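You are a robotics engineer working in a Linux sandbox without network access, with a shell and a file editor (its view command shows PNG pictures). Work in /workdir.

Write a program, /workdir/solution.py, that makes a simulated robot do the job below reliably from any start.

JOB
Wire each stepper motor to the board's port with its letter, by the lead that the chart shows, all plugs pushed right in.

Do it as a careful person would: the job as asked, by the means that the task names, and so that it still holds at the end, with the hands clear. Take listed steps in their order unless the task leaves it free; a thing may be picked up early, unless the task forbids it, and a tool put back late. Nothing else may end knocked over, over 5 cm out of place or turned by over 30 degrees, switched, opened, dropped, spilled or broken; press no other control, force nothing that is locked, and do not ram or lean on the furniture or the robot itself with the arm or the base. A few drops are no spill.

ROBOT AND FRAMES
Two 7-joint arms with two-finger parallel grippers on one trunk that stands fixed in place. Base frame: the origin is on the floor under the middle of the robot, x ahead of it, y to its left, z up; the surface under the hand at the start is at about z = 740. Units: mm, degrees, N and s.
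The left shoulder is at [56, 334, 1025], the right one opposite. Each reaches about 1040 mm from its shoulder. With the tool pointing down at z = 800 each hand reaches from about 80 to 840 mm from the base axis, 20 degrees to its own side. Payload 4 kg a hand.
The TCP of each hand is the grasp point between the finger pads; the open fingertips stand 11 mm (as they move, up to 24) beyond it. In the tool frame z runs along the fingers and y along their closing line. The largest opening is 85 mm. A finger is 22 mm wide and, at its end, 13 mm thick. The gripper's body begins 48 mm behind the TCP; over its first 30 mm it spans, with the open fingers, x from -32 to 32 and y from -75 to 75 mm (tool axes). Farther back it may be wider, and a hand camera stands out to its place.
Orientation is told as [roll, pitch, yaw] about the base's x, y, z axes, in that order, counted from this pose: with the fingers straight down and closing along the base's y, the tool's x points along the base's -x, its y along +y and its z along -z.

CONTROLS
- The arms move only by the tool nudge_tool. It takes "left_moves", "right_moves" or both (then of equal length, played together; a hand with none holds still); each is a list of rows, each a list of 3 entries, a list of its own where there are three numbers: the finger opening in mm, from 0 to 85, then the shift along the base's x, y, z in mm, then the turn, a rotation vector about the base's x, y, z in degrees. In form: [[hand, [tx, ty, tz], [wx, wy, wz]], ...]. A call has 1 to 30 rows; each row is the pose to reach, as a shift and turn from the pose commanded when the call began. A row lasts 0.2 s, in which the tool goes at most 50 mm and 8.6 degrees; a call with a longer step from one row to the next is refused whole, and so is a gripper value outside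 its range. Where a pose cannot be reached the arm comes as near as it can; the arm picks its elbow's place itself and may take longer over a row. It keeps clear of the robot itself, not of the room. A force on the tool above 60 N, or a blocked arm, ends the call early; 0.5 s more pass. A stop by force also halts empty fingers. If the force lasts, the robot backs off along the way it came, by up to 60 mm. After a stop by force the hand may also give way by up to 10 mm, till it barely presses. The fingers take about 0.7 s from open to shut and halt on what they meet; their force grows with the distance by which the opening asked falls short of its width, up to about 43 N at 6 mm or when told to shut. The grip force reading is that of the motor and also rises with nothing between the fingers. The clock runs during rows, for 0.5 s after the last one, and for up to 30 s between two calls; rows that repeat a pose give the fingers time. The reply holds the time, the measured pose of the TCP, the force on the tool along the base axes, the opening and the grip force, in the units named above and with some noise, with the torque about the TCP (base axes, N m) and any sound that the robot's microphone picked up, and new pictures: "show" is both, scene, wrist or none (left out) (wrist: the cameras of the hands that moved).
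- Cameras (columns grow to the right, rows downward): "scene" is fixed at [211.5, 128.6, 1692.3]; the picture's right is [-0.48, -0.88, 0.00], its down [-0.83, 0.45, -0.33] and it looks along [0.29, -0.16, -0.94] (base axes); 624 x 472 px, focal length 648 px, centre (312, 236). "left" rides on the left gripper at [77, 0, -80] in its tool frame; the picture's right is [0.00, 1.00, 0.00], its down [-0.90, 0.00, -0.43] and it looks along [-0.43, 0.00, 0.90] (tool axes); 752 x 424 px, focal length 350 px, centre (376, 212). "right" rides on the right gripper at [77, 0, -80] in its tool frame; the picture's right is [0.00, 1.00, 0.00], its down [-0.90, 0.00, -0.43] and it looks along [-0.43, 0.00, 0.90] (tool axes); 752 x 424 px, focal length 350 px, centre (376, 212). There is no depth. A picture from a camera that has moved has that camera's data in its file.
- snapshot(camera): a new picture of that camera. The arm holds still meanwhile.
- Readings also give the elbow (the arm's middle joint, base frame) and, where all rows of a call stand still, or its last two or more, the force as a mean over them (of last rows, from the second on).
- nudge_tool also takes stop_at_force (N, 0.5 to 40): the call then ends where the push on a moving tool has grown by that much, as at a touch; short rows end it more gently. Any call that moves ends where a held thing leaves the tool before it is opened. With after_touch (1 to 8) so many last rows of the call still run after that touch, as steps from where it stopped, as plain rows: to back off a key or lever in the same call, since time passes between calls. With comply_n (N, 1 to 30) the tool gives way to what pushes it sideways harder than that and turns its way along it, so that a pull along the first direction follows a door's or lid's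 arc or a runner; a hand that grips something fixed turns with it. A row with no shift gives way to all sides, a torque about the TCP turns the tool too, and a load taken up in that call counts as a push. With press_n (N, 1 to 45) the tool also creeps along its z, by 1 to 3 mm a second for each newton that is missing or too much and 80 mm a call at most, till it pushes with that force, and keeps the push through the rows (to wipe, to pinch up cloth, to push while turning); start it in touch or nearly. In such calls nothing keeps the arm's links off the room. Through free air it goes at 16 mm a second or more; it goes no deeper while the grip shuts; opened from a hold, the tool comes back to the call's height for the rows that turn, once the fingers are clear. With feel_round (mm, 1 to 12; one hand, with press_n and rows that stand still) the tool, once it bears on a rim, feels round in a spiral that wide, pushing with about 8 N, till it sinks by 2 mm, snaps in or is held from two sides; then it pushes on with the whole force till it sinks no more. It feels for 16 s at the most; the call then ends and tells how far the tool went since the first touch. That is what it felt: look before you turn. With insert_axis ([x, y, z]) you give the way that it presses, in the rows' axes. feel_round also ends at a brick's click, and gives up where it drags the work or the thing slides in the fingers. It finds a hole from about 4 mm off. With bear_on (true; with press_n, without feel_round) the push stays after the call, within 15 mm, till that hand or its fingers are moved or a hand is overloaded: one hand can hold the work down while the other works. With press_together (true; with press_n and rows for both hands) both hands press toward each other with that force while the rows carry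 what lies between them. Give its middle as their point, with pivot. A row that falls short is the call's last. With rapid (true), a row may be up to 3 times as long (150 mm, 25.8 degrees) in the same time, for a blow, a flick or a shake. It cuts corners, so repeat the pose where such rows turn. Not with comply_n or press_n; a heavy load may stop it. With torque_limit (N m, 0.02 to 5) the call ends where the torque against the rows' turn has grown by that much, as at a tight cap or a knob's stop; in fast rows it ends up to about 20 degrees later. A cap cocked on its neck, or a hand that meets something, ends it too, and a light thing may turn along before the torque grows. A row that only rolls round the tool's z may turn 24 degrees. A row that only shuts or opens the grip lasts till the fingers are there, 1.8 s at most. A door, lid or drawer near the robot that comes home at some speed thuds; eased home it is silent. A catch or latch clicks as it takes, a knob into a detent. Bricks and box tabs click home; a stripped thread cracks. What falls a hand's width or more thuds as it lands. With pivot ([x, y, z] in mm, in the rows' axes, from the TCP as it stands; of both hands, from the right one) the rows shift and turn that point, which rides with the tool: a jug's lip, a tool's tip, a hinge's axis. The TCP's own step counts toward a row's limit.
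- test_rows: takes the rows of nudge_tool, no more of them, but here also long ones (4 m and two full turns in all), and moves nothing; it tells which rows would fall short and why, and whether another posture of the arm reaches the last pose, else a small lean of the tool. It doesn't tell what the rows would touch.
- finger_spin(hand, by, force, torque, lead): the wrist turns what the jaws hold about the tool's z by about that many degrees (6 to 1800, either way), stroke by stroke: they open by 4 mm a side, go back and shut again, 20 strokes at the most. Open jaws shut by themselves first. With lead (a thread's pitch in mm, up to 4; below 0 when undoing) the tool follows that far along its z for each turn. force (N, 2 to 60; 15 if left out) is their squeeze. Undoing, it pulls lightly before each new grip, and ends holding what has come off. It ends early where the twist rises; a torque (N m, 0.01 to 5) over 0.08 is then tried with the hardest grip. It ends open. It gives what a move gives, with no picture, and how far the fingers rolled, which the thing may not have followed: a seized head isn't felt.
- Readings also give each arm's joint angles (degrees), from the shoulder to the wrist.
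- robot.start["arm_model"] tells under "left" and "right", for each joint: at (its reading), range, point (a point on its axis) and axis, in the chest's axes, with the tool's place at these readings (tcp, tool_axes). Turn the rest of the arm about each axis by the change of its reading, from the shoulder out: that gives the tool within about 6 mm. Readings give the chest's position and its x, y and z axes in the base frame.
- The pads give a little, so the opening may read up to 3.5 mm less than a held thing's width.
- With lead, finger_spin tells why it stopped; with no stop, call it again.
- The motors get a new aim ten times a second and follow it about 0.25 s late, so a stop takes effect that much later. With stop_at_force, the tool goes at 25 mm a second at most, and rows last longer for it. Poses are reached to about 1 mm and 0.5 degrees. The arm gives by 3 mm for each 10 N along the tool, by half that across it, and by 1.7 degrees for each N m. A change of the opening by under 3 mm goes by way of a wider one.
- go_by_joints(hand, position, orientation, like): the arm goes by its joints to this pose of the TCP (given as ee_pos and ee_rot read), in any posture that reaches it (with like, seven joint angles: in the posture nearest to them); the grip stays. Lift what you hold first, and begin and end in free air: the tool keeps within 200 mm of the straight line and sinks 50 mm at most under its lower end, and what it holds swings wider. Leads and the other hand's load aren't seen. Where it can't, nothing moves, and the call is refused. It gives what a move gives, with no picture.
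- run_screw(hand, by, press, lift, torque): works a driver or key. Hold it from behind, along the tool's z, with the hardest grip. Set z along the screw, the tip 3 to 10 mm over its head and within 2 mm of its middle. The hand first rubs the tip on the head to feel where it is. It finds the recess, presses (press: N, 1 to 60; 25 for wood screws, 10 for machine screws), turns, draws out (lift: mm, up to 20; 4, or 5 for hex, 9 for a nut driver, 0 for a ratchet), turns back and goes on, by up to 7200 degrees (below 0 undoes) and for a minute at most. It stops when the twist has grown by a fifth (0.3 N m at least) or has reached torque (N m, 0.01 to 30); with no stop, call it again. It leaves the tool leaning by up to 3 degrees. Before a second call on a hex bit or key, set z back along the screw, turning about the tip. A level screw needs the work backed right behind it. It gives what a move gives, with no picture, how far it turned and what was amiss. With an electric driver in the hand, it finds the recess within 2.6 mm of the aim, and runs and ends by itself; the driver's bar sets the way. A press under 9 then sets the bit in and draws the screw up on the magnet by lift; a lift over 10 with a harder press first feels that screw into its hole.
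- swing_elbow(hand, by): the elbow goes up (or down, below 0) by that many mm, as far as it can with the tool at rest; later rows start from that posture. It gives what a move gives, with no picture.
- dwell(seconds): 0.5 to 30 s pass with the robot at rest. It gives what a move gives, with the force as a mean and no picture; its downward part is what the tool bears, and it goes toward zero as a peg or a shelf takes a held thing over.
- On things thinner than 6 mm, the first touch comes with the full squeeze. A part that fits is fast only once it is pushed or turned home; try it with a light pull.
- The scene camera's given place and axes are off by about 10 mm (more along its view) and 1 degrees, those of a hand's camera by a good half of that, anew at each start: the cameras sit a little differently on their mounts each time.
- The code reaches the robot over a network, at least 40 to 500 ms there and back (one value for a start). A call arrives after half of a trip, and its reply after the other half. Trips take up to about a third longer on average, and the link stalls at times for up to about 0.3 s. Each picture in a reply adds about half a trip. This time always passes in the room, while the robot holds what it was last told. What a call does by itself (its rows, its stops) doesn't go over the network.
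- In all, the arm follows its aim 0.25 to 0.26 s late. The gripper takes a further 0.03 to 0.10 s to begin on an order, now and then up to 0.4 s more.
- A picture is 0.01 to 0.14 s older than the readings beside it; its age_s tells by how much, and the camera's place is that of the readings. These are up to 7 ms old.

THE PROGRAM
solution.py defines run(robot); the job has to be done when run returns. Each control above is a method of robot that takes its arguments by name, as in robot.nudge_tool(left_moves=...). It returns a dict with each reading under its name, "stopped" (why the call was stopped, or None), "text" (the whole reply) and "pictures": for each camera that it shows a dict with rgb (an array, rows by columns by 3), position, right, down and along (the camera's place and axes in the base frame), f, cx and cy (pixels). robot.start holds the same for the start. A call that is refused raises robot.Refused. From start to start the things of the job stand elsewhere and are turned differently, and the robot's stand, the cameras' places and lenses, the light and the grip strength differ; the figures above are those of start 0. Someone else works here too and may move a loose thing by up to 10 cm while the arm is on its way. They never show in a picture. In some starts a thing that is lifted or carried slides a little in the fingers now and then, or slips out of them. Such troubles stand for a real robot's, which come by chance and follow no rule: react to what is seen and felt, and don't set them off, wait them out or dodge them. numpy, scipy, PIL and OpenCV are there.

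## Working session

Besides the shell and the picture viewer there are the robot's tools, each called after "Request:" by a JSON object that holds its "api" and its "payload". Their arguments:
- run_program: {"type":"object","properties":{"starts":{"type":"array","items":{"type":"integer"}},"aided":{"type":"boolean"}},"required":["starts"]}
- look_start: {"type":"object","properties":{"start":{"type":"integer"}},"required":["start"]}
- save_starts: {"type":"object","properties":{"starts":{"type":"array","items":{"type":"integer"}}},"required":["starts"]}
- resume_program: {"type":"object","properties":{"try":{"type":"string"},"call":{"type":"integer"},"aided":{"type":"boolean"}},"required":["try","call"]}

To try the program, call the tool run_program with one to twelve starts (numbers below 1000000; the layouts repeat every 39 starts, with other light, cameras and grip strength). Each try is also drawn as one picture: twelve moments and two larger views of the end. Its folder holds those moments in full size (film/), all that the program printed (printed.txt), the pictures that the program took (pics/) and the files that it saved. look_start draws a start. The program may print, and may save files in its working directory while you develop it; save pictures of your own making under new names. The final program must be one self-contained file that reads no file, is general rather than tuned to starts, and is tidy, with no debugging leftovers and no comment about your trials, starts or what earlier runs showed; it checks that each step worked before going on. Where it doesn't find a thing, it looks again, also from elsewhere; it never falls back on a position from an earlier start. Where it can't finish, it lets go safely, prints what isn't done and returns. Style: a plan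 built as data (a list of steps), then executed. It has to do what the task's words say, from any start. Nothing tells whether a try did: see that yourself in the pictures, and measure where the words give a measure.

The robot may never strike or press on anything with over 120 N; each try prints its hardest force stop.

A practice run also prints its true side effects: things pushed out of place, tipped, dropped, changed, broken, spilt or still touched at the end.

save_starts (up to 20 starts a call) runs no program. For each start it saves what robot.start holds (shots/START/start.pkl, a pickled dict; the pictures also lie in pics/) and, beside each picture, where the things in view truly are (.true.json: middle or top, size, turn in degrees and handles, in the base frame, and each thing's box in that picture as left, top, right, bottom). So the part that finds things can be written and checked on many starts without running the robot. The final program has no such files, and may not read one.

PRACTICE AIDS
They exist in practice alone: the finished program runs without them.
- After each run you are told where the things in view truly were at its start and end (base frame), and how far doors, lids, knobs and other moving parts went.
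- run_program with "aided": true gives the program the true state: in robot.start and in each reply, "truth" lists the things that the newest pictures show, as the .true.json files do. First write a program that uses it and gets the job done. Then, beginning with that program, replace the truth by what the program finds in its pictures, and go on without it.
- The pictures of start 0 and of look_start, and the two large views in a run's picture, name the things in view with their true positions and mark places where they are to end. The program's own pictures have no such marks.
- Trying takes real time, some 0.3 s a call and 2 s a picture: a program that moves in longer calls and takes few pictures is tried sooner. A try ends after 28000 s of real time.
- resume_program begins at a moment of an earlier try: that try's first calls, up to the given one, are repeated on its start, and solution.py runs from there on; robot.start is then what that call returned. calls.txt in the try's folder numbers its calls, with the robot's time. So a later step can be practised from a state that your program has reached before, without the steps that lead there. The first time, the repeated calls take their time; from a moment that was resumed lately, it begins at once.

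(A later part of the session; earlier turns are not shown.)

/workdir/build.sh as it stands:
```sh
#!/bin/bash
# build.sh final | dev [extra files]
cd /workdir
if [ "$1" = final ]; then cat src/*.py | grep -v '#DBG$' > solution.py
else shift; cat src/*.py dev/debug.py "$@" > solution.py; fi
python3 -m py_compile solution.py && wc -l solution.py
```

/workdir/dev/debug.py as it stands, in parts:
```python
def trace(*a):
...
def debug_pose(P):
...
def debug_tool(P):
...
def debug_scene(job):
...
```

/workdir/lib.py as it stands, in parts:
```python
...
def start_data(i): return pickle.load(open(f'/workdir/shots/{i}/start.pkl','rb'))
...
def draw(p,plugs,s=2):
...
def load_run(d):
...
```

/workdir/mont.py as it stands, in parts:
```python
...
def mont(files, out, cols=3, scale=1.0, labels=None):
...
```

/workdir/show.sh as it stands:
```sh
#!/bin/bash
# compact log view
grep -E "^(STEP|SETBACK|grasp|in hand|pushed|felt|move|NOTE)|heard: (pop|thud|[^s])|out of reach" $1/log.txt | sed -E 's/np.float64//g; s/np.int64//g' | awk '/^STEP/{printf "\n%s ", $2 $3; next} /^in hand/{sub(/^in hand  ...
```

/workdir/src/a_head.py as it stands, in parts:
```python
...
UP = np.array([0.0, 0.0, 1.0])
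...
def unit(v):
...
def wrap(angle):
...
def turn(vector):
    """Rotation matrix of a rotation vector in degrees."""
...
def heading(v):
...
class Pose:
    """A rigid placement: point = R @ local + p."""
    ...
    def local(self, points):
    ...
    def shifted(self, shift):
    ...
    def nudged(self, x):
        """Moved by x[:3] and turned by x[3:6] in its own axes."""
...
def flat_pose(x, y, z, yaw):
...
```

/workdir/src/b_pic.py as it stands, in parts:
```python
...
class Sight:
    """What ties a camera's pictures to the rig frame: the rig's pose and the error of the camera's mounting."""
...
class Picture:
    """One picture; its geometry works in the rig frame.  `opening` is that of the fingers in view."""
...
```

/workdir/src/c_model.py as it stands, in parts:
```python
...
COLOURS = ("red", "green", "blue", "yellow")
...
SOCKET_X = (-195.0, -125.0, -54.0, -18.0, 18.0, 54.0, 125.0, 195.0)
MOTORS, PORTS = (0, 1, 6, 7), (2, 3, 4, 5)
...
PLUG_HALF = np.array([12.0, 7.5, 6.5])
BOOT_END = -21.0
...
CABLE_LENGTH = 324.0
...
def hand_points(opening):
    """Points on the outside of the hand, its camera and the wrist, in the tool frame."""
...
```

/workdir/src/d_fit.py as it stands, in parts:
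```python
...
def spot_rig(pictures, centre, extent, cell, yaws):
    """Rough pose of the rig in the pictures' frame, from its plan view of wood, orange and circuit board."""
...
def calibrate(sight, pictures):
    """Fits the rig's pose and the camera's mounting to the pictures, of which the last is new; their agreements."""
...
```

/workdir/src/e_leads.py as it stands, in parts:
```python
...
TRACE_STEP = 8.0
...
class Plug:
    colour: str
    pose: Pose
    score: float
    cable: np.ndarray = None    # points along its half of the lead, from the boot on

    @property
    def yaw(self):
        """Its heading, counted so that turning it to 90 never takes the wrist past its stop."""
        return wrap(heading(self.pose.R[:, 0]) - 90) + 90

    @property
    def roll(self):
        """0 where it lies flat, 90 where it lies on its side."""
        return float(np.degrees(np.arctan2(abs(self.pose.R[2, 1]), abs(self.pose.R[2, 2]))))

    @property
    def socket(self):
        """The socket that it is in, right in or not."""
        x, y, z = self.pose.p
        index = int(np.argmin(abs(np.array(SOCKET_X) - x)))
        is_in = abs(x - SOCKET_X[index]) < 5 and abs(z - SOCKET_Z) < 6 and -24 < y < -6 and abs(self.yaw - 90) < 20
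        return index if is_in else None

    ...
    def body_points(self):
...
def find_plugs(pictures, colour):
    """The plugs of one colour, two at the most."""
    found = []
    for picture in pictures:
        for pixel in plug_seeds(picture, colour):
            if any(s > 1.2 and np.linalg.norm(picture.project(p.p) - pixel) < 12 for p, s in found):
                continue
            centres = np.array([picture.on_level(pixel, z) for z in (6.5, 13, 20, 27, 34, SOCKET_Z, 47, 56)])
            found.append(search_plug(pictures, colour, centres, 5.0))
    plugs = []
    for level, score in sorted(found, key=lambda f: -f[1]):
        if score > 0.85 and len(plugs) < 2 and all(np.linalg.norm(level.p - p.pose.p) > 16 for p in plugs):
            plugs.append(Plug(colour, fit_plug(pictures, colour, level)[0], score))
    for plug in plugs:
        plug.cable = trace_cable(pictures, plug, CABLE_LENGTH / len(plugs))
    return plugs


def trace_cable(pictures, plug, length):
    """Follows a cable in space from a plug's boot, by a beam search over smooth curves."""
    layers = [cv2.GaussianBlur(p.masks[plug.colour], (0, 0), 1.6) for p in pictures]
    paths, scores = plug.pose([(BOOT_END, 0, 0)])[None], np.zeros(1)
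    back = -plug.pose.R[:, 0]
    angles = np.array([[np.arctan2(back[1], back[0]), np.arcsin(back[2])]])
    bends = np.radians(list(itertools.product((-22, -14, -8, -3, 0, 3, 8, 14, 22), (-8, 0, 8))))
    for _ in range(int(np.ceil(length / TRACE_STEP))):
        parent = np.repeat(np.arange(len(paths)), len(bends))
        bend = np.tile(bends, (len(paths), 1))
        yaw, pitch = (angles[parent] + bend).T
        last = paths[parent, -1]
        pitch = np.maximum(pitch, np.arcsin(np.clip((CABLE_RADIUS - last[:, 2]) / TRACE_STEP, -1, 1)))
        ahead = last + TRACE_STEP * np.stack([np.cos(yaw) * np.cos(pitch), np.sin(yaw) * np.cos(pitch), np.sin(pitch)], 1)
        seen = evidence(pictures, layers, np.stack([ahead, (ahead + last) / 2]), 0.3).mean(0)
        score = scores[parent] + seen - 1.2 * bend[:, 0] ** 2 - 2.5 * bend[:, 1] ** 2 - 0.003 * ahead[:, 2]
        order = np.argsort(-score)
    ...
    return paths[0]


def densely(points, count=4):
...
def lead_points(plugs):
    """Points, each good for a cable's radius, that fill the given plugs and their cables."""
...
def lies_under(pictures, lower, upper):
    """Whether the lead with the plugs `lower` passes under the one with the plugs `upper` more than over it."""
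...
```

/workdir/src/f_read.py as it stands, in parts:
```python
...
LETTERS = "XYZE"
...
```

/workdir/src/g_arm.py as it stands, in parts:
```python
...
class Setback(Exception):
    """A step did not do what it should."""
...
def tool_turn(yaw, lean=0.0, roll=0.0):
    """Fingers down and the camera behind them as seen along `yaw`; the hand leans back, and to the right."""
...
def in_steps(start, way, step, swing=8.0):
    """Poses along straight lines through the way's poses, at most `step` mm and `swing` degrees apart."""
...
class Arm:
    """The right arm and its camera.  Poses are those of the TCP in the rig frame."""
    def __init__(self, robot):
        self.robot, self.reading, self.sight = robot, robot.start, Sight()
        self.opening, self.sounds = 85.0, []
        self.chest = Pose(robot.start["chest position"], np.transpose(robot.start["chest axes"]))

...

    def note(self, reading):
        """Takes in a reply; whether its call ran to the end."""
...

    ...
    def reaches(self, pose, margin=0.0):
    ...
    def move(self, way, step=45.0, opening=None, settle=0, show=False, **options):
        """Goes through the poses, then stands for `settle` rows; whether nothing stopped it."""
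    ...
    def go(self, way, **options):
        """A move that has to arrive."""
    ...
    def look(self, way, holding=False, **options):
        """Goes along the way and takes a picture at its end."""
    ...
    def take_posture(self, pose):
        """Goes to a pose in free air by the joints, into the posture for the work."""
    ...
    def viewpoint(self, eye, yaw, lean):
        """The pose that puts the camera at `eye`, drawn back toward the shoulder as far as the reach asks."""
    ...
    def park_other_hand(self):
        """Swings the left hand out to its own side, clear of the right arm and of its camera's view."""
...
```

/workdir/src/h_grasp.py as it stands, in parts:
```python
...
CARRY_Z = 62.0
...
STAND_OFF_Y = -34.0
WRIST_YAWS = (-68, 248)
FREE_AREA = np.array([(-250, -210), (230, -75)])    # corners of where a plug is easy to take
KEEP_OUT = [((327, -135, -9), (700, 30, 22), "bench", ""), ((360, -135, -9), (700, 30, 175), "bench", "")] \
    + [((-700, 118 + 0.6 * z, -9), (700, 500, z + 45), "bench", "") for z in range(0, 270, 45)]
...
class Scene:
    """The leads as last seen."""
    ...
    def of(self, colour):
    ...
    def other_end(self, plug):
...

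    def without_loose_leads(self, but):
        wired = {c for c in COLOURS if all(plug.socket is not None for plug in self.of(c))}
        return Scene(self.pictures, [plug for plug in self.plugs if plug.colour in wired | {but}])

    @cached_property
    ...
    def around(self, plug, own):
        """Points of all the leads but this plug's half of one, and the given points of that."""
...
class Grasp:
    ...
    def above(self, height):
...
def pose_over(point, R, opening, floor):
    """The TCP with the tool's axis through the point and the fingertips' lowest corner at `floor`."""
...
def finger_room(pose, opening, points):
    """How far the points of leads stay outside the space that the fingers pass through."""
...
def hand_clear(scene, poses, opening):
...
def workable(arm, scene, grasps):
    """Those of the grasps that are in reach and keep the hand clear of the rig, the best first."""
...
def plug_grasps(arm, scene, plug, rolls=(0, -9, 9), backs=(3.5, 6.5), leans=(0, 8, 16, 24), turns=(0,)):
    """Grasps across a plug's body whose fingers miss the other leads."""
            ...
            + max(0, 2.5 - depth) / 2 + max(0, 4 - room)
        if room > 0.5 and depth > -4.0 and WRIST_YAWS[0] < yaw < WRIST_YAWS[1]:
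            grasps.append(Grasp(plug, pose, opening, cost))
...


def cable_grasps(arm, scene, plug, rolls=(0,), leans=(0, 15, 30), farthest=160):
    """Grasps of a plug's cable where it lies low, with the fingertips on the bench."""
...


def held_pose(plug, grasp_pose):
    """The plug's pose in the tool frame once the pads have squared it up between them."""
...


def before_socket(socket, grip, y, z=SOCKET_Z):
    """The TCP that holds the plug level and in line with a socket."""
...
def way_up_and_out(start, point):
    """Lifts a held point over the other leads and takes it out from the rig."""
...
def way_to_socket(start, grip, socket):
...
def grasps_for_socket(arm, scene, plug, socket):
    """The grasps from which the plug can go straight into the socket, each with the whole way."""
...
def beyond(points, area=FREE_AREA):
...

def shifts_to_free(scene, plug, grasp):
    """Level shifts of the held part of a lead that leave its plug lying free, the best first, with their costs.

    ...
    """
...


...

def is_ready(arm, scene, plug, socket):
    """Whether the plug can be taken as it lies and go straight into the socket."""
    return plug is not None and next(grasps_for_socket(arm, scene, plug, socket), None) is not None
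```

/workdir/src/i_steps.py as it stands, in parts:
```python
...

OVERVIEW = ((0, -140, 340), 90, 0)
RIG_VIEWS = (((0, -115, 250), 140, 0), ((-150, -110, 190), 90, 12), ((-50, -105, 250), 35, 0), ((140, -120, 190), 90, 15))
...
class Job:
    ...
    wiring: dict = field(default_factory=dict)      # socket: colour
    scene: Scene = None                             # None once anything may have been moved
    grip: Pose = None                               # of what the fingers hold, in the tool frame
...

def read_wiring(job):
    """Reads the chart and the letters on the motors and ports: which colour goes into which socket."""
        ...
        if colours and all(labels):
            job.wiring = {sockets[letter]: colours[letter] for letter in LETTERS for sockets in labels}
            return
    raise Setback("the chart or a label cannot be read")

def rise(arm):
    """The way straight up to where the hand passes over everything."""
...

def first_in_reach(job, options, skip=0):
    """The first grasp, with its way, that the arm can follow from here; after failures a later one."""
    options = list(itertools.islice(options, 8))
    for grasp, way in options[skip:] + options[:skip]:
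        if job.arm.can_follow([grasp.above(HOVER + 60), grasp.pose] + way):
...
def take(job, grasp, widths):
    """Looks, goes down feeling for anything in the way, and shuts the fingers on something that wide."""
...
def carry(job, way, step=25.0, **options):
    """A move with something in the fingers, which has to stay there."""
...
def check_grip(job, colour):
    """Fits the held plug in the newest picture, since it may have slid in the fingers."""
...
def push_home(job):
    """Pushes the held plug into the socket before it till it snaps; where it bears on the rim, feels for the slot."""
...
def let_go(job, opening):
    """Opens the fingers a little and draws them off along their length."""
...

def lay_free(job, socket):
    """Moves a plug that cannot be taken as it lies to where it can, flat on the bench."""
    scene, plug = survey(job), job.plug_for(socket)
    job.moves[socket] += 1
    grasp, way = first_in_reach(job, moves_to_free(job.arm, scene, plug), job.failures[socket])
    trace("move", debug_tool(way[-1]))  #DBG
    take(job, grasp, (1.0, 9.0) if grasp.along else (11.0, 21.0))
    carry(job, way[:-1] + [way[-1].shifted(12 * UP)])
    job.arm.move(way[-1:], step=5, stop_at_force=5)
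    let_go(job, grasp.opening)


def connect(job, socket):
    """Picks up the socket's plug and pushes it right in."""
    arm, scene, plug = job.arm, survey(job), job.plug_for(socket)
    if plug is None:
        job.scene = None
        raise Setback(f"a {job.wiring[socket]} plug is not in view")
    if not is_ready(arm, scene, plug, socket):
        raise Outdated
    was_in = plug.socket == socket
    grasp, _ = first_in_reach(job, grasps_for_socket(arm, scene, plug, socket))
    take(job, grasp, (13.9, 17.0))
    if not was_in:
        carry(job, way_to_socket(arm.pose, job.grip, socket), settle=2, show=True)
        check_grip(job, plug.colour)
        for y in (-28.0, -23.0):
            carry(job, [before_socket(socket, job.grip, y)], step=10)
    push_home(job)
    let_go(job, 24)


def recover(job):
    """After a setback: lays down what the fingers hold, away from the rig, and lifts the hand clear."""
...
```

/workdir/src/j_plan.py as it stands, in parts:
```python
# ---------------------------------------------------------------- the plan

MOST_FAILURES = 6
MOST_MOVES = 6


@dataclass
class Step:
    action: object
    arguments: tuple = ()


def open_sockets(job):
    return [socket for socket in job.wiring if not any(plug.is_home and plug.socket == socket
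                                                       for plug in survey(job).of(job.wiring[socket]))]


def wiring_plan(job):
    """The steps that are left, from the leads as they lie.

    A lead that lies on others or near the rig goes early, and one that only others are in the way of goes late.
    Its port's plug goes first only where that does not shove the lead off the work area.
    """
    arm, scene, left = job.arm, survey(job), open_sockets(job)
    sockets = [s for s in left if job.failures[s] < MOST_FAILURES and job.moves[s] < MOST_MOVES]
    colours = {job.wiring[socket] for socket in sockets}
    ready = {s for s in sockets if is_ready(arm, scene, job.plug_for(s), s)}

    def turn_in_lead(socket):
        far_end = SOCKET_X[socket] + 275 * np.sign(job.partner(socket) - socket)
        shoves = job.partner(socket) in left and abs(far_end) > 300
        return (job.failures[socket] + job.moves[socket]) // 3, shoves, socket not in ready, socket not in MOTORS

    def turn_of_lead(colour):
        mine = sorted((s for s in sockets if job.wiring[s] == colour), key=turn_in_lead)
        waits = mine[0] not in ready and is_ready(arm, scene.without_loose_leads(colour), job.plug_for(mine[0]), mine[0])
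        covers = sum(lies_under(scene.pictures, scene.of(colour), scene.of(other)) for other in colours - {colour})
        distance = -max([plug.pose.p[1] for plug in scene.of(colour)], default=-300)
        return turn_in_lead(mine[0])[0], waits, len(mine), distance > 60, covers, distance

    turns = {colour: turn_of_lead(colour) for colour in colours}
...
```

```bash
cd /workdir && python3 - <<'EOF'
import re
def sub(path, old, new):
    s=open(path).read()
    assert s.count(old)==1,(path,old,s.count(old))
    open(path,'w').write(s.replace(old,new))
def between(path, a, b, new):
    s=open(path).read(); i=s.index(a); j=s.index(b,i) if b else len(s)
    open(path,'w').write(s[:i]+new+s[j:])

# ---- leads: a stand-in for a plug that is not seen
sub('src/e_leads.py','''    score: float
    cable''','''    score: float                # 0 where it is only supposed from its cable's end
    cable''')
sub('src/e_leads.py','''        return index if is_in else None''','''        return index if is_in and self.score else None''')
between('src/e_leads.py','''    for plug in plugs:
        plug.cable = trace_cable''','def trace_cable','''    for plug in plugs:
        plug.cable = trace_cable(pictures, plug, CABLE_LENGTH / len(plugs))
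    if len(plugs) == 1:
        line, middle = plugs[0].cable, len(plugs[0].cable) // 2
        end = flat_pose(*line[-1, :2], PLUG_HALF[2], heading(line[-1] - line[-3])).nudged((-BOOT_END, 0, 0, 0, 0, 0))
        plugs[0].cable = line[:middle + 1]
        plugs.append(Plug(colour, end, 0.0, line[:middle - 1:-1]))
    return plugs


''')
sub('src/e_leads.py','"""The plugs of one colour, two at the most."""','"""Both plugs of one colour, or none."""')

# ---- arm
sub('src/g_arm.py','''    def note(self, reading):''','''    @property
    def in_posture(self):
        joints = self.reading["right_joint angles"]
        return abs(joints[4]) > 80 and joints[5] < 0

    def note(self, reading):''')

# ---- grasps
between('src/h_grasp.py','def cable_grasps','def held_pose','''def cable_grasps(arm, scene, plug):
    """Grasps of a plug's half of the cable where it lies low, with the fingertips on the bench."""
    others, line, grasps = scene.around(plug, plug.body_points()), densely(plug.cable, 2), []
    for k, about, lean, opening in itertools.product(range(1, len(line) - 2, 2), (0, 180), (0, 15, 30), (18, 11)):
        along, yaw = k * TRACE_STEP / 2, wrap(heading(line[k - 1] - line[k + 1]) + about - 90) + 90
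        pose = pose_over(line[k], tool_turn(yaw, lean), opening, 0.0)
        room = finger_room(pose, opening, others)
        if line[k, 2] < 11 and room > -0.5 and WRIST_YAWS[0] < yaw < WRIST_YAWS[1]:
            cost = 1.5 + along / 40 + lean / 15 + abs(yaw - 90) / 200 + (18 - opening) / 5 + max(0, 5 - room) / 2
            grasps.append(Grasp(plug, pose, opening, cost, along))
    return workable(arm, scene, grasps)


''')
sub('src/h_grasp.py','''        if room > 0.5 and depth > -4.0 and WRIST_YAWS''','''        if plug.score and room > 0.5 and depth > -4.0 and WRIST_YAWS''')
sub('src/h_grasp.py','''    def without_loose_leads(self, but):
        wired = {c for c in COLOURS if all(plug.socket is not None for plug in self.of(c))}
        return Scene(self.pictures, [plug for plug in self.plugs if plug.colour in wired | {but}])
''','''    def wired(self):
        """The plugs of the leads that are in at both ends."""
        return [plug for plug in self.plugs if all(end.socket is not None for end in self.of(plug.colour))]

    def without_loose_leads(self, but):
        return Scene(self.pictures, self.wired() + self.of(but))
''')
between('src/h_grasp.py','def shifts_to_free','def is_ready','''def nearest(spots, points):
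    """How far each spot is from the nearest of the points, as seen from above."""
    return np.linalg.norm(spots[..., None, :2] - points[:, :2], axis=-1).min(-1, initial=999.0)


def shifts_to_free(scene, plug, grasp, least):
    """Level shifts of the held part of a lead that move its plug by `least` or more, to where it lies free.

    Held near by, the plug goes along with the hand; held from afar, it trails behind it.  The best few are given,
    with their costs.
    """
    shifts = np.array(list(itertools.product(np.arange(-160, 161, 20.0), repeat=2)))
    start, held, end = plug.pose.p[:2], grasp.spot[:2], scene.other_end(plug)
    along = grasp.along if grasp.plug is plug else CABLE_LENGTH - grasp.along
    span = start - held - shifts
    slack = np.linalg.norm(start - held) / np.maximum(np.linalg.norm(span, axis=1, keepdims=True), 1.0)
    stiff = np.clip(1.5 - along / 80, 0, 1)
    places = start + stiff * shifts - (1 - stiff) * span * np.maximum(0, 1 - slack)
    others = lead_points([p for p in scene.plugs if p.colour != plug.colour])[::2]
    passed = held + np.linspace(0, 1, 9)[:, None, None] * shifts
    costs = np.linalg.norm(shifts, axis=1) / 80 + beyond(places) / 6 + np.maximum(0, beyond(held + shifts) - 30) / 3 \\
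        + np.maximum(0, 45 - nearest(places, others)) / 6 + np.maximum(0, 28 - nearest(held + shifts, others)) / 15 \\
        + 5.0 * (nearest(passed, lead_points(scene.wired())[::4]).min(0) < 13)
    if end.socket is not None:
        anchor = np.array([SOCKET_X[end.socket], -70])
        tether = max(np.linalg.norm(held - anchor), CABLE_LENGTH - along - 85)
        costs += np.maximum(0, np.linalg.norm(held + shifts - anchor, axis=1) - tether) / 2
    elif grasp.plug is plug:
        onward = unit(end.pose.p[:2] - held)
        pushed = end.pose.p[:2] + np.maximum(0, shifts @ onward)[:, None] * onward
        costs += np.maximum(0, beyond(pushed) - max(beyond(end.pose.p[:2]), 40)) / 6
    useful = np.linalg.norm(places - start, axis=1) >= least
    return [(costs[k], np.r_[shifts[k], 0]) for k in np.argsort(costs) if useful[k]][:3]


def any_plug_grasps(arm, scene, plug):
    """A few grasps of a loose plug that only have to hold it, however it then sits in the fingers."""
    grasps = plug_grasps(arm, scene, plug, (0, -9, 9, -16, 16, -22, 22), (3.5, 7, -2), (0, 10, 22, 34), (0, 180))
    return list(itertools.islice(grasps, 3 if plug.socket is None else 0))


def shifting_moves(arm, scene, plug):
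    """Ways to take a lead by a plug or by its cable and lay it down elsewhere: cost, grasp, way."""
    for holder in scene.of(plug.colour):
        spots = {}
        for grasp in cable_grasps(arm, scene, holder):
            spots.setdefault(grasp.along // 24, grasp)
        for grasp in list(spots.values()) + any_plug_grasps(arm, scene, holder):
            swing = turn((0, 0, np.clip(plug.yaw, -35, 215) - plug.yaw if holder is plug else 0))
            laid = Pose(grasp.spot + swing @ (grasp.pose.p - grasp.spot) + UP, swing @ grasp.pose.R)
            for cost, shift in shifts_to_free(scene, plug, grasp, 25):
                way = [laid.shifted(shift + (CARRY_Z - 15) * UP), laid.shifted(shift)]
                yield grasp.cost + cost + 3 * (holder is not plug), grasp, way


def rolling_moves(arm, scene, plug):
    """Ways to roll a lead that lies on its side over by one of its plugs, far enough to tip the other one too."""
    for holder in [end for end in scene.of(plug.colour) if end.roll > ON_SIDE]:
        for grasp, side in itertools.product(any_plug_grasps(arm, scene, holder), (-1, 1)):
            held, axis = grasp.pose.local(holder.pose.p), side * unit(holder.pose.R[:, 0] * (1, 1, 0))
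            for cost, shift in shifts_to_free(scene, holder, grasp, 0):
                spot = np.r_[holder.pose.p[:2], 75.0] + shift
                way = [Pose(spot - R @ held, R) for R in (turn(angle * axis) @ grasp.pose.R for angle in (0, 74, 60))]
                way.append(way[-1].shifted((1.5 - way[-1](hand_points(grasp.opening))[:, 2].min()) * UP))
                yield grasp.cost + cost - 3 * way[-1].R[1, 2], grasp, way


def moves_to_free(arm, scene, plug):
    """Moves after which the plug should be easy to take: grasps, each with its whole way, the best first."""
    for moves in (rolling_moves, shifting_moves):
        for cost, grasp, way in sorted(moves(arm, scene, plug), key=lambda move: move[0]):
            way = way_up_and_out(grasp.pose, grasp.spot) + way
            ends = way + [way[-1].nudged((0, 0, -50, 0, 0, 0))]
            if all(arm.reaches(pose) for pose in ends) and hand_clear(scene, in_steps(way[0], ends[1:], 40, 20), grasp.opening):
                trace("   option", round(cost, 2), round(grasp.cost, 2), grasp.plug is plug, grasp.along, debug_tool(grasp.pose), "->", debug_tool(way[-1]))  #DBG
                yield grasp, way


''')
sub('src/h_grasp.py','WRIST_YAWS = (-68, 248)\n','WRIST_YAWS = (-68, 248)\nON_SIDE = 50.0\n')
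between('src/h_grasp.py','def is_ready',None,'''def is_ready(arm, scene, plug, socket):
    """Whether the plug can be taken as it lies and go straight into the socket."""
    return any(grasps_for_socket(arm, scene, plug, socket))


''')

# ---- steps
between('src/i_steps.py','OVERVIEW =','def read_wiring','''SEARCH_PLACES = ((450, -330, 1130), (480, -60, 1130), (430, 150, 1130))    # of the TCP, in the base frame
OVERVIEW = ((0, -140, 340), 90, 0)                                         # the camera's place, the yaw and the lean
RIG_VIEWS = (((0, -115, 250), 140, 0), ((-150, -110, 190), 90, 12), ((-50, -105, 250), 35, 0), ((140, -120, 190), 90, 15))
CHART_VIEWS = (((0, -70, 260), 90, 24), ((-70, -50, 270), 90, 22), ((70, -90, 230), 90, 30),
               ((-130, -70, 220), 90, 22), ((130, -70, 220), 90, 22))
LEAD_VIEWS = (((-120, -205, 340), 90, -3), ((0, -275, 300), 90, 8), ((130, -205, 340), 90, -3))
MORE_LEAD_VIEWS = (((210, -190, 300), 60, 0), ((0, -190, 230), 90, 10), ((-220, -190, 300), 120, 0))
SAFE_Z = 125.0


@dataclass
class Job:
    arm: Arm
    rig_pictures: list = field(default_factory=list)
    wiring: dict = field(default_factory=dict)      # socket: colour
    scene: Scene = None                             # None once anything may have been moved
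    grip: Pose = None                               # of what the fingers hold, in the tool frame
    failures: Counter = field(default_factory=Counter)
    moves: Counter = field(default_factory=Counter)

    def partner(self, socket):
        return next(s for s, colour in self.wiring.items() if colour == self.wiring[socket] and s != socket)

    def plug_for(self, socket):
        """The plug that is in a socket or is to go there: a lead's left plug goes into its left socket."""
        plugs, partner = self.scene.of(self.wiring[socket]), self.partner(socket)
        fitting = [plug for plug in plugs if plug.socket == socket] or [plug for plug in plugs if plug.socket != partner]
        return max(fitting, key=lambda plug: np.sign(socket - partner) * plug.pose((20, 0, 0))[0], default=None)


def park_left_hand(job):
    job.arm.park_other_hand()


def find_rig(job):
    """Finds the rig roughly: in the first pictures, or else by looking over the bench."""
    arm, sight = job.arm, job.arm.sight
    sight.rig, sight.mount = Sight().rig, np.zeros(6)
    first, places = arm.first_pictures, [Pose(sight.rig.local(place), tool_turn(0)) for place in SEARCH_PLACES]
    pictures = [Picture(first.pop(name), sight) for name in ("left", "right") if name in first]
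    while True:
        score, rig = spot_rig(pictures, (600, 0), 950, 8.0, np.arange(-180, 0, 3.0)) if pictures else (0, None)
        trace("NOTE rig", round(score, 2))  #DBG
        if score > 0.25:
            sight.rig = sight.rig @ rig
            return
        if not places:
            raise Setback("the rig is not in view")
        pictures.append(arm.look([places.pop(0)], opening=85))


def measure_rig(job):
    """Fits the rig's pose and the camera's mounting to pictures from several sides."""
    arm, sight = job.arm, job.arm.sight
    overview = arm.viewpoint(*OVERVIEW)
    arm.take_posture(overview)
    pictures = [arm.look([overview], opening=85)]
    sight.rig = sight.rig @ spot_rig(pictures, (0, 0), 330, 3.0, np.arange(-5, 5.1, 1))[1]
    agreements = calibrate(sight, pictures)
    for view in RIG_VIEWS:
        if agreements[-1] < 0.5:
            break
        pictures.append(arm.look([arm.viewpoint(*view)]))
        agreements = calibrate(sight, pictures)
    trace("calibrated", np.round(agreements, 2), sight.rig.p.round(2), round(heading(sight.rig.R[:, 0]), 2), sight.mount.round(2))  #DBG
    if min(agreements) < 0.5:
        raise Setback("the rig's shape does not fit the pictures")
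    job.rig_pictures = pictures


''')
sub('src/g_arm.py','''        self.opening, self.sounds = 85.0, []
''','''        self.opening, self.sounds, self.first_pictures = 85.0, [], dict(robot.start["pictures"])
''')
between('src/i_steps.py','def rise','def first_in_reach','''def rise(arm, height=SAFE_Z):
    """The way straight up to where the hand passes over everything."""
    return [arm.pose.shifted((0, 0, max(0.0, height - arm.pose.p[2])))]


def survey(job):
    """Sees how the leads lie now, from three places, and from others while a plug is missing or doubtful."""
    arm = job.arm
    if job.scene is not None:
        return
    if not arm.in_posture:
        arm.move(rise(arm, 2 * SAFE_Z))
        arm.take_posture(arm.viewpoint(*OVERVIEW))
    order = 1 if arm.pose.p[0] < 0 else -1
    pictures = [arm.look(rise(arm) + [arm.viewpoint(*view)], opening=85) for view in LEAD_VIEWS[::order]]
    leads = {colour: find_plugs(pictures, colour) for colour in COLOURS}
    for view in MORE_LEAD_VIEWS[::order]:
        doubtful = [colour for colour in COLOURS if min([plug.score for plug in leads[colour]], default=0) < 1.1]
        if doubtful:
            trace("NOTE doubtful", doubtful)  #DBG
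            pictures.append(arm.look([arm.viewpoint(*view)]))
            leads.update({colour: find_plugs(pictures, colour) for colour in doubtful})
    job.scene = Scene(pictures, [plug for plugs in leads.values() for plug in plugs])
    debug_scene(job)  #DBG


''')
sub('src/i_steps.py','''    options = list(itertools.islice(options, 8))
''','''    options = list(itertools.islice(options, 12))
''')
between('src/i_steps.py','def lay_free','def recover','''def lay_free(job, socket):
    """Moves a plug that cannot be taken as it lies to where it can, flat on the bench."""
    arm = job.arm
    grasp, way = first_in_reach(job, moves_to_free(arm, job.scene, job.plug_for(socket)), job.failures[socket])
    trace("move", debug_tool(way[-1]))  #DBG
    take(job, grasp, (1.0, 9.0) if grasp.along else (11.0, 21.0))
    job.moves[socket] += 1
    carry(job, way[:-1] + [way[-1].shifted(12 * UP)])
    arm.move(way[-1:], step=5, stop_at_force=5)
    let_go(job, max(18, grasp.opening))
    lifted = rise(arm, 100)[0]
    arm.go([lifted, Pose(lifted.p, way[2].R)])


def connect(job, socket):
    """Picks up the socket's plug and pushes it right in."""
    arm, plug = job.arm, job.plug_for(socket)
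    if plug is None or not is_ready(arm, job.scene, plug, socket):
        raise Outdated
    was_in = plug.socket == socket
    grasp, _ = first_in_reach(job, grasps_for_socket(arm, job.scene, plug, socket))
    take(job, grasp, (13.9, 17.0))
    if not was_in:
        carry(job, way_to_socket(arm.pose, job.grip, socket), settle=2, show=True)
        check_grip(job, plug.colour)
        for y in (-28.0, -23.0):
            carry(job, [before_socket(socket, job.grip, y)], step=10)
    push_home(job)
    let_go(job, 24)


''')

# ---- plan
open('src/j_plan.py','w').write('''# ---------------------------------------------------------------- the plan

MOST_PLANS = 40
MOST_FAILURES = 8       # at one socket
MOST_MOVES = 6          # of one plug


@dataclass
class Step:
    action: object
    arguments: tuple = ()


PREPARATION = [Step(park_left_hand), Step(find_rig), Step(measure_rig), Step(read_wiring)]


def open_sockets(job):
    home = {(plug.socket, plug.colour) for plug in job.scene.plugs if plug.is_home}
    return [socket for socket, colour in job.wiring.items() if (socket, colour) not in home]


def wiring_order(job, sockets, ready):
    """The sockets, lead by lead.

    A lead that lies on its side, near the rig or on others goes early, before wired ones can cover it, and one that
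    only loose leads are in the way of goes late.  The port's plug goes first only where that does not shove the rest
    of the lead off the work area.
    """
    scene, colours = job.scene, {job.wiring[socket] for socket in sockets}

    def turn_in_lead(socket):
        far_end = SOCKET_X[socket] + 275 * np.sign(job.partner(socket) - socket)
        shoves = job.partner(socket) in sockets and abs(far_end) > 300
        return (job.failures[socket] + job.moves[socket]) // 3 + shoves, socket not in ready, socket not in MOTORS

    def turn_of_lead(colour):
        mine, plugs = sorted((s for s in sockets if job.wiring[s] == colour), key=turn_in_lead), scene.of(colour)
        waits = mine[0] not in ready and is_ready(job.arm, scene.without_loose_leads(colour), job.plug_for(mine[0]), mine[0])
        flat = job.plug_for(mine[0]).roll < ON_SIDE
        covers = sum(lies_under(scene.pictures, plugs, scene.of(other)) for other in colours - {colour})
        distance = -max(plug.pose.p[1] for plug in plugs)
        return turn_in_lead(mine[0])[0], waits, len(mine), flat, distance > 60, covers, distance

    turns = {colour: turn_of_lead(colour) for colour in colours}
    trace("turns", {c: np.round(t).astype(int).tolist() for c, t in turns.items()}, ready)  #DBG
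    return sorted(sockets, key=lambda socket: (turns[job.wiring[socket]], job.wiring[socket], turn_in_lead(socket)))


def wiring_plan(job):
    """The steps that are left, from the leads as they lie; it begins with the first socket that can be worked on."""
    arm, scene = job.arm, job.scene
    sockets = [s for s in open_sockets(job) if job.plug_for(s) is not None and job.failures[s] < MOST_FAILURES]
    ready = {s for s in sockets if is_ready(arm, scene, job.plug_for(s), s)}
    order = wiring_order(job, sockets, ready)
    for socket in order:
        plan = [step for s in order[order.index(socket):] for step in (Step(connect, (s,)), Step(survey))]
        awkward = socket not in ready or job.failures[socket] > 2 * job.moves[socket] + 2
        if awkward and job.moves[socket] < MOST_MOVES and any(moves_to_free(arm, scene, job.plug_for(socket))):
            return [Step(lay_free, (socket,)), Step(survey)]
        if socket in ready:
            return plan
    return []


def execute(job, plan):
    """Carries out the steps in their order, up to the first that fails; whether all worked."""
    for step in plan:
        trace("STEP", step.action.__name__, step.arguments)  #DBG
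        try:
            step.action(job, *step.arguments)
        except Outdated:
            return False
        except (Setback, job.arm.robot.Refused) as setback:
            print(f"{step.action.__name__}{list(step.arguments) or ''}: {setback}")
            trace("SETBACK", setback)  #DBG
            job.failures.update(step.arguments)
            recover(job)
            return False
    return True


def report(job):
    if job.scene is None:
        print("Not done: the wiring could not be carried out and checked.")
    elif open_sockets(job):
        print("Not done:", ", ".join(f"the {job.wiring[socket]} plug in {job.names[socket]}" for socket in open_sockets(job)))
    else:
        print("All eight plugs are right in.")


def run(robot):
    job = Job(Arm(robot))
    if any(execute(job, PREPARATION) for _ in range(3)):
        for _ in range(MOST_PLANS):
            plan = wiring_plan(job) if job.scene else [Step(survey)]
            if not plan:
                break
            execute(job, plan)
        execute(job, [Step(survey)])
        execute(job, [Step(clear_hand)])
    report(job)
''')
sub('src/i_steps.py','''    scene: Scene = None  ''','''    names: dict = field(default_factory=dict)       # socket: what it is called
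    scene: Scene = None  ''')
sub('src/i_steps.py','''            job.wiring = {sockets[letter]: colours[letter] for letter in LETTERS for sockets in labels}
''','''            for letter, (kind, sockets) in itertools.product(LETTERS, zip(("motor", "port"), labels)):
                job.wiring[sockets[letter]], job.names[sockets[letter]] = colours[letter], f"{kind} {letter}"
''')
EOF
sed -i 's/grep -E "^(STEP|/grep -v "^STEP survey" $1\/log.txt | grep -E "^(STEP|/; s/out of reach" $1\/log.txt/out of reach"/' show.sh; cat show.sh; ./build.sh dev
cat > t4.py <<'EOF'
from lib import *
import sys
class FakeRobot:
    def __init__(s): s.start=start_data(0)
W={0:'blue',1:'red',2:'red',3:'green',4:'blue',5:'yellow',6:'yellow',7:'green'}
def job_at(d,k):
  S,P,fs=load_run(d)
  arm=Arm(FakeRobot()); arm.sight=S; job=Job(arm)
  V=P[k:k+3]
  job.scene=Scene(V,[p for c in COLOURS for p in find_plugs(V,c)]); job.wiring=W
  return job
if __name__=='__main__':
  job=job_at(sys.argv[1],int(sys.argv[2])); arm=job.arm; t=time.time()
  print([(s.action.__name__,s.arguments) for s in wiring_plan(job) if s.arguments],round(time.time()-t,1))
  for s in open_sockets(job):
      p=job.plug_for(s); g=next(grasps_for_socket(arm,job.scene,p,s),None); t=time.time()
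      print(s,p.colour,debug_pose(p.pose),g and (debug_tool(g[0].pose),g[0].opening,round(float(g[0].cost),2)))
      if not g: list(itertools.islice(moves_to_free(arm,job.scene,p),2))
  from mont import mont
  mont([draw(p,job.scene.plugs) for p in job.scene.pictures[1:2]],'v/a.png',1,0.75)
EOF
python3 t4.py runs/010_start18 6; grep -n "PIC1[0-9] " runs/010_start6/log.txt | cut -c1-70
```

```text
#!/bin/bash
# compact log view
grep -v "^STEP survey" $1/log.txt | grep -E "^(STEP|SETBACK|grasp|in hand|pushed|felt|move|NOTE)|heard: (pop|thud|[^s])|out of reach" | sed -E 's/np.float64//g; s/np.int64//g' | awk '/^STEP/{printf "\n%s ", $2 $3; next} /^in hand/{sub(/^in hand /,""); printf "| H %s ", $0; next} /^pushed/{sub(/^pushed /,""); printf "| P %s ", $0; next} {printf "| %s ", $0}' | sed -E 's/  +/ /g; s/, /,/g; s/heard: //g' | cut -c1-${2:-260}; echo
1438 solution.py
turns {'yellow': [0, 0, 2, 0, 1, 0, 90], 'blue': [0, 0, 2, 1, 1, 0, 84], 'green': [0, 0, 2, 1, 1, 1, 144], 'red': [0, 0, 2, 1, 1, 0, 143]} {0, 1, 2, 3, 4}
   option -0.49 0.83 False 0.0 [-78.1, -90.7, 26.6] y161.7 l-0.0 r0.0 -> [-83.1, -85.8, 36.3] y161.7 l-0.0 r-60.0
[('lay_free', (6,))] 0.3
0 blue ([-176.3, -84.0, 6.5], [-2.8, -0.8, 160.3]) ('[-170.3, -86.2, 26.6] y160.3 l8.0 r0.0', 24, 0.17)
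1 red ([-274.4, -142.8, 5.4], [-2.1, -1.8, 177.5]) ('[-267.9, -143.1, 26.6] y177.5 l8.0 r0.0', 24, 0.21)
2 red ([81.4, -217.8, 6.2], [0.6, -0.6, -22.2]) ('[75.5, -215.4, 26.6] y-22.2 l8.0 r0.0', 24, 0.17)
3 green ([-106.2, -143.7, 6.8], [-0.5, -2.7, 178.9]) ('[-102.7, -143.8, 29.1] y178.9 l-0.0 r0.0', 24, 1.06)
4 blue ([179.1, -152.3, 10.2], [2.6, -0.3, 2.7]) ('[162.5, -157.1, 33.3] y2.7 l24.0 r9.0', 20, 11.73)
5 yellow ([-81.4, -89.6, 8.3], [86.8, 0.3, 161.7]) None
   option -0.49 0.83 True 0.0 [-78.1, -90.7, 26.6] y161.7 l-0.0 r0.0 -> [-83.1, -85.8, 36.3] y161.7 l-0.0 r-60.0
   option 5.0 7.0 False 0.0 [270.9, -174.5, 33.9] y-3.5 l-0.0 r16.0 -> [209.8, -232.6, 55.8] y-3.5 l-0.0 r76.0
6 yellow ([274.9, -167.5, 8.8], [92.9, -2.3, -3.5]) None
   option -0.49 0.83 False 0.0 [-78.1, -90.7, 26.6] y161.7 l-0.0 r0.0 -> [-83.1, -85.8, 36.3] y161.7 l-0.0 r-60.0
   option 5.0 7.0 True 0.0 [270.9, -174.5, 33.9] y-3.5 l-0.0 r16.0 -> [209.8, -232.6, 55.8] y-3.5 l-0.0 r76.0
7 green ([259.1, -146.4, 7.1], [-0.9, -0.7, -0.5]) None
   option 8.34 1.06 False 0.0 [-102.7, -143.8, 29.1] y178.9 l-0.0 r0.0 -> [-222.7, -63.8, 30.1] y178.9 l-0.0 r0.0
   option 9.34 2.06 False 0.0 [-102.7, -143.8, 29.1] y178.9 l-0.0 r0.0 -> [-222.7, -63.8, 30.1] y178.9 l-0.0 r0.0
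50:      t71.6 [130.7, -132.9, 255.9] y89.7 l-3.3 r0.1 F [-0.0, -0.4, 
51:      t73.5 [0.3, -185.5, 230.7] y90.0 l8.1 r-0.2 F [-0.5, -0.1, -0
52:      t75.2 [-122.1, -133.5, 256.4] y90.2 l-2.8 r-0.1 F [-0.2, 0.2,
63:      t85.3 [259.8, -152.5, 70.3] y-29.0 l7.8 r0.1 F [-0.1, -0.3, -
68:      t94.9 [125.9, -42.2, 60.2] y89.5 l8.4 r0.0 F [0.1, 0.2, -0.1]
79:      t104.0 [129.4, -132.7, 257.6] y89.8 l-2.8 r-0.1 F [-0.6, -1.0
80:      t105.9 [1.4, -185.5, 229.7] y90.0 l7.7 r0.0 F [-0.6, 0.1, -0.
81:      t107.8 [-123.6, -134.0, 254.7] y90.0 l-2.9 r-0.2 F [-0.3, 0.2
100:      t120.9 [-242.0, -83.2, 69.5] y-172.2 l7.9 r0.0 F [-0.1, 0.3,
105:      t130.3 [-124.4, -42.5, 58.4] y90.1 l8.4 r-0.2 F [0.2, 0.6, -
```

```bash
cd /workdir && python3 t4.py runs/010_start6 15 | cut -c1-170
```

```text
turns {'yellow': [0, 0, 1, 1, 0, 0, 11], 'red': [0, 0, 2, 1, 0, 0, 35], 'green': [0, 0, 2, 1, 1, 0, 199], 'blue': [0, 0, 2, 1, 0, 0, 39]} {0, 1, 2, 3, 4, 7}
[('connect', (1,)), ('connect', (2,)), ('connect', (0,)), ('connect', (4,)), ('connect', (7,)), ('connect', (3,))] 2.1
0 blue ([-116.9, -137.3, 6.4], [-2.8, 0.5, -165.5]) ('[-110.8, -135.7, 26.6] y-165.5 l8.0 r0.0', 24, 0.17)
1 red ([-257.5, -85.2, 6.5], [-3.3, -0.7, -172.4]) ('[-251.2, -84.3, 26.6] y-172.4 l8.0 r0.0', 24, 0.17)
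2 red ([104.3, -35.4, 6.5], [3.6, -0.8, 10.3]) ('[98.7, -40.5, 31.8] y10.3 l-0.0 r9.0', 20, 10.44)
3 green ([-215.5, -199.0, 6.5], [0.9, -0.5, 175.7]) ('[-209.2, -199.5, 26.6] y175.7 l8.0 r0.0', 24, 0.17)
4 blue ([235.8, -39.4, 6.3], [2.8, -0.6, 16.6]) ('[233.5, -43.8, 28.3] y16.6 l-0.0 r9.0', 24, 3.31)
5 yellow ([-36.3, -12.8, 9.5], [-15.2, 1.5, -178.5]) None
7 green ([149.1, -228.5, 6.3], [-0.9, -0.3, -4.6]) ('[142.8, -228.0, 26.6] y-4.6 l8.0 r0.0', 24, 0.17)
```

View /workdir/v/a.png

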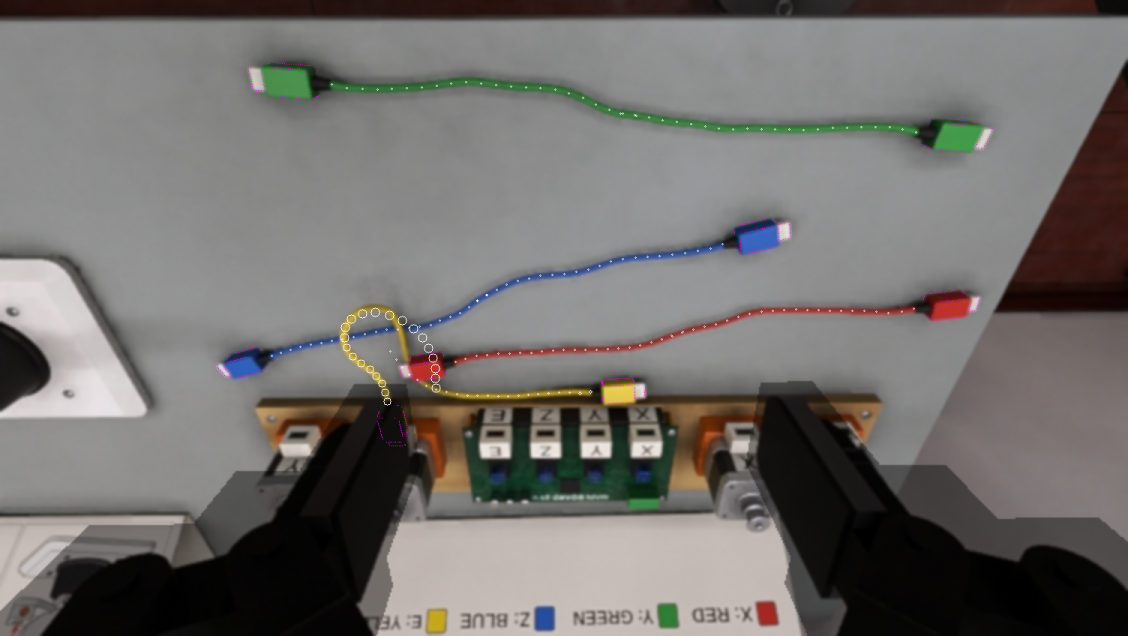

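```bash
cd /workdir && cat > ed.py <<'EOF'
def sub(path, old, new):
    s=open(path).read()
    assert s.count(old)==1,(path,old,s.count(old))
    open(path,'w').write(s.replace(old,new))
def between(path, a, b, new):
    s=open(path).read(); i=s.index(a); j=s.index(b,i) if b else len(s)
    open(path,'w').write(s[:i]+new+s[j:])
EOF
python3 - <<'EOF'
from ed import *
between('src/j_plan.py','def wiring_order','def execute','''def wiring_order(job, sockets, ready, blocked):
    """The sockets, lead by lead.

    A lead that lies near the rig or on others goes early, before wired ones can cover it, and one that only loose
    leads are in the way of goes late.  The port's plug goes first only where that does not shove the rest of the
    lead off the work area.
    """
    scene, colours = job.scene, {job.wiring[socket] for socket in sockets}

    def turn_in_lead(socket):
        far_end = SOCKET_X[socket] + 275 * np.sign(job.partner(socket) - socket)
        shoves = job.partner(socket) in sockets and abs(far_end) > 300
        return (job.failures[socket] + job.moves[socket]) // 3 + shoves, socket not in ready, socket not in MOTORS

    def turn_of_lead(colour):
        mine, plugs = sorted((s for s in sockets if job.wiring[s] == colour), key=turn_in_lead), scene.of(colour)
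        covers = sum(lies_under(scene.pictures, plugs, scene.of(other)) for other in colours - {colour})
        distance = -max(plug.pose.p[1] for plug in plugs)
        return turn_in_lead(mine[0])[0], mine[0] in blocked, len(mine), distance > 60, covers, distance

    turns = {colour: turn_of_lead(colour) for colour in colours}
    trace("turns", {c: np.round(t).astype(int).tolist() for c, t in turns.items()}, ready, blocked)  #DBG
    return sorted(sockets, key=lambda socket: (turns[job.wiring[socket]], job.wiring[socket], turn_in_lead(socket)))


def wiring_plan(job):
    """The steps that are left, from the leads as they lie.

    Plugs that lie on their side or against the rig are laid free before anything else.  After that the plan begins
    with the first socket that can be worked on.
    """
    arm, scene = job.arm, job.scene
    plugs = {s: job.plug_for(s) for s in open_sockets(job) if job.plug_for(s) and job.failures[s] < MOST_FAILURES}
    ready = {s for s, plug in plugs.items() if is_ready(arm, scene, plug, s)}
    blocked = {s for s in set(plugs) - ready if is_ready(arm, scene.without_loose_leads(job.wiring[s]), plugs[s], s)}
    order = wiring_order(job, list(plugs), ready, blocked)
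    urgent = [s for s in order if s not in ready | blocked and job.moves[s] + job.failures[s] < 2
              and (plugs[s].roll > ON_SIDE or plugs[s].pose.p[1] > -60)]
    for socket in urgent + order:
        awkward = socket not in ready or job.failures[socket] > 2 * job.moves[socket] + 2
        if awkward and job.moves[socket] < MOST_MOVES and any(moves_to_free(arm, scene, plugs[socket])):
            return [Step(lay_free, (socket,)), Step(survey)]
        if socket in ready:
            return [step for s in order[order.index(socket):] for step in (Step(connect, (s,)), Step(survey))]
    return []


''')
EOF
./build.sh dev; python3 t4.py runs/010_start6 6 | head -3 | cut -c1-200
```

```text
1442 solution.py
turns {'yellow': [0, 0, 2, 0, 0, -29], 'green': [0, 0, 2, 1, 0, 199], 'blue': [0, 0, 2, 0, 0, 39], 'red': [0, 0, 2, 0, 0, 35]} {0, 1, 2, 3, 4, 7} set()
   option 5.44 3.14 True 12.0 [298.0, 15.1, 26.3] y22.6 l15.0 r-0.0 -> [178.0, -124.9, 27.3] y22.6 l15.0 r-0.0
[('lay_free', (6,))] 1.8
```

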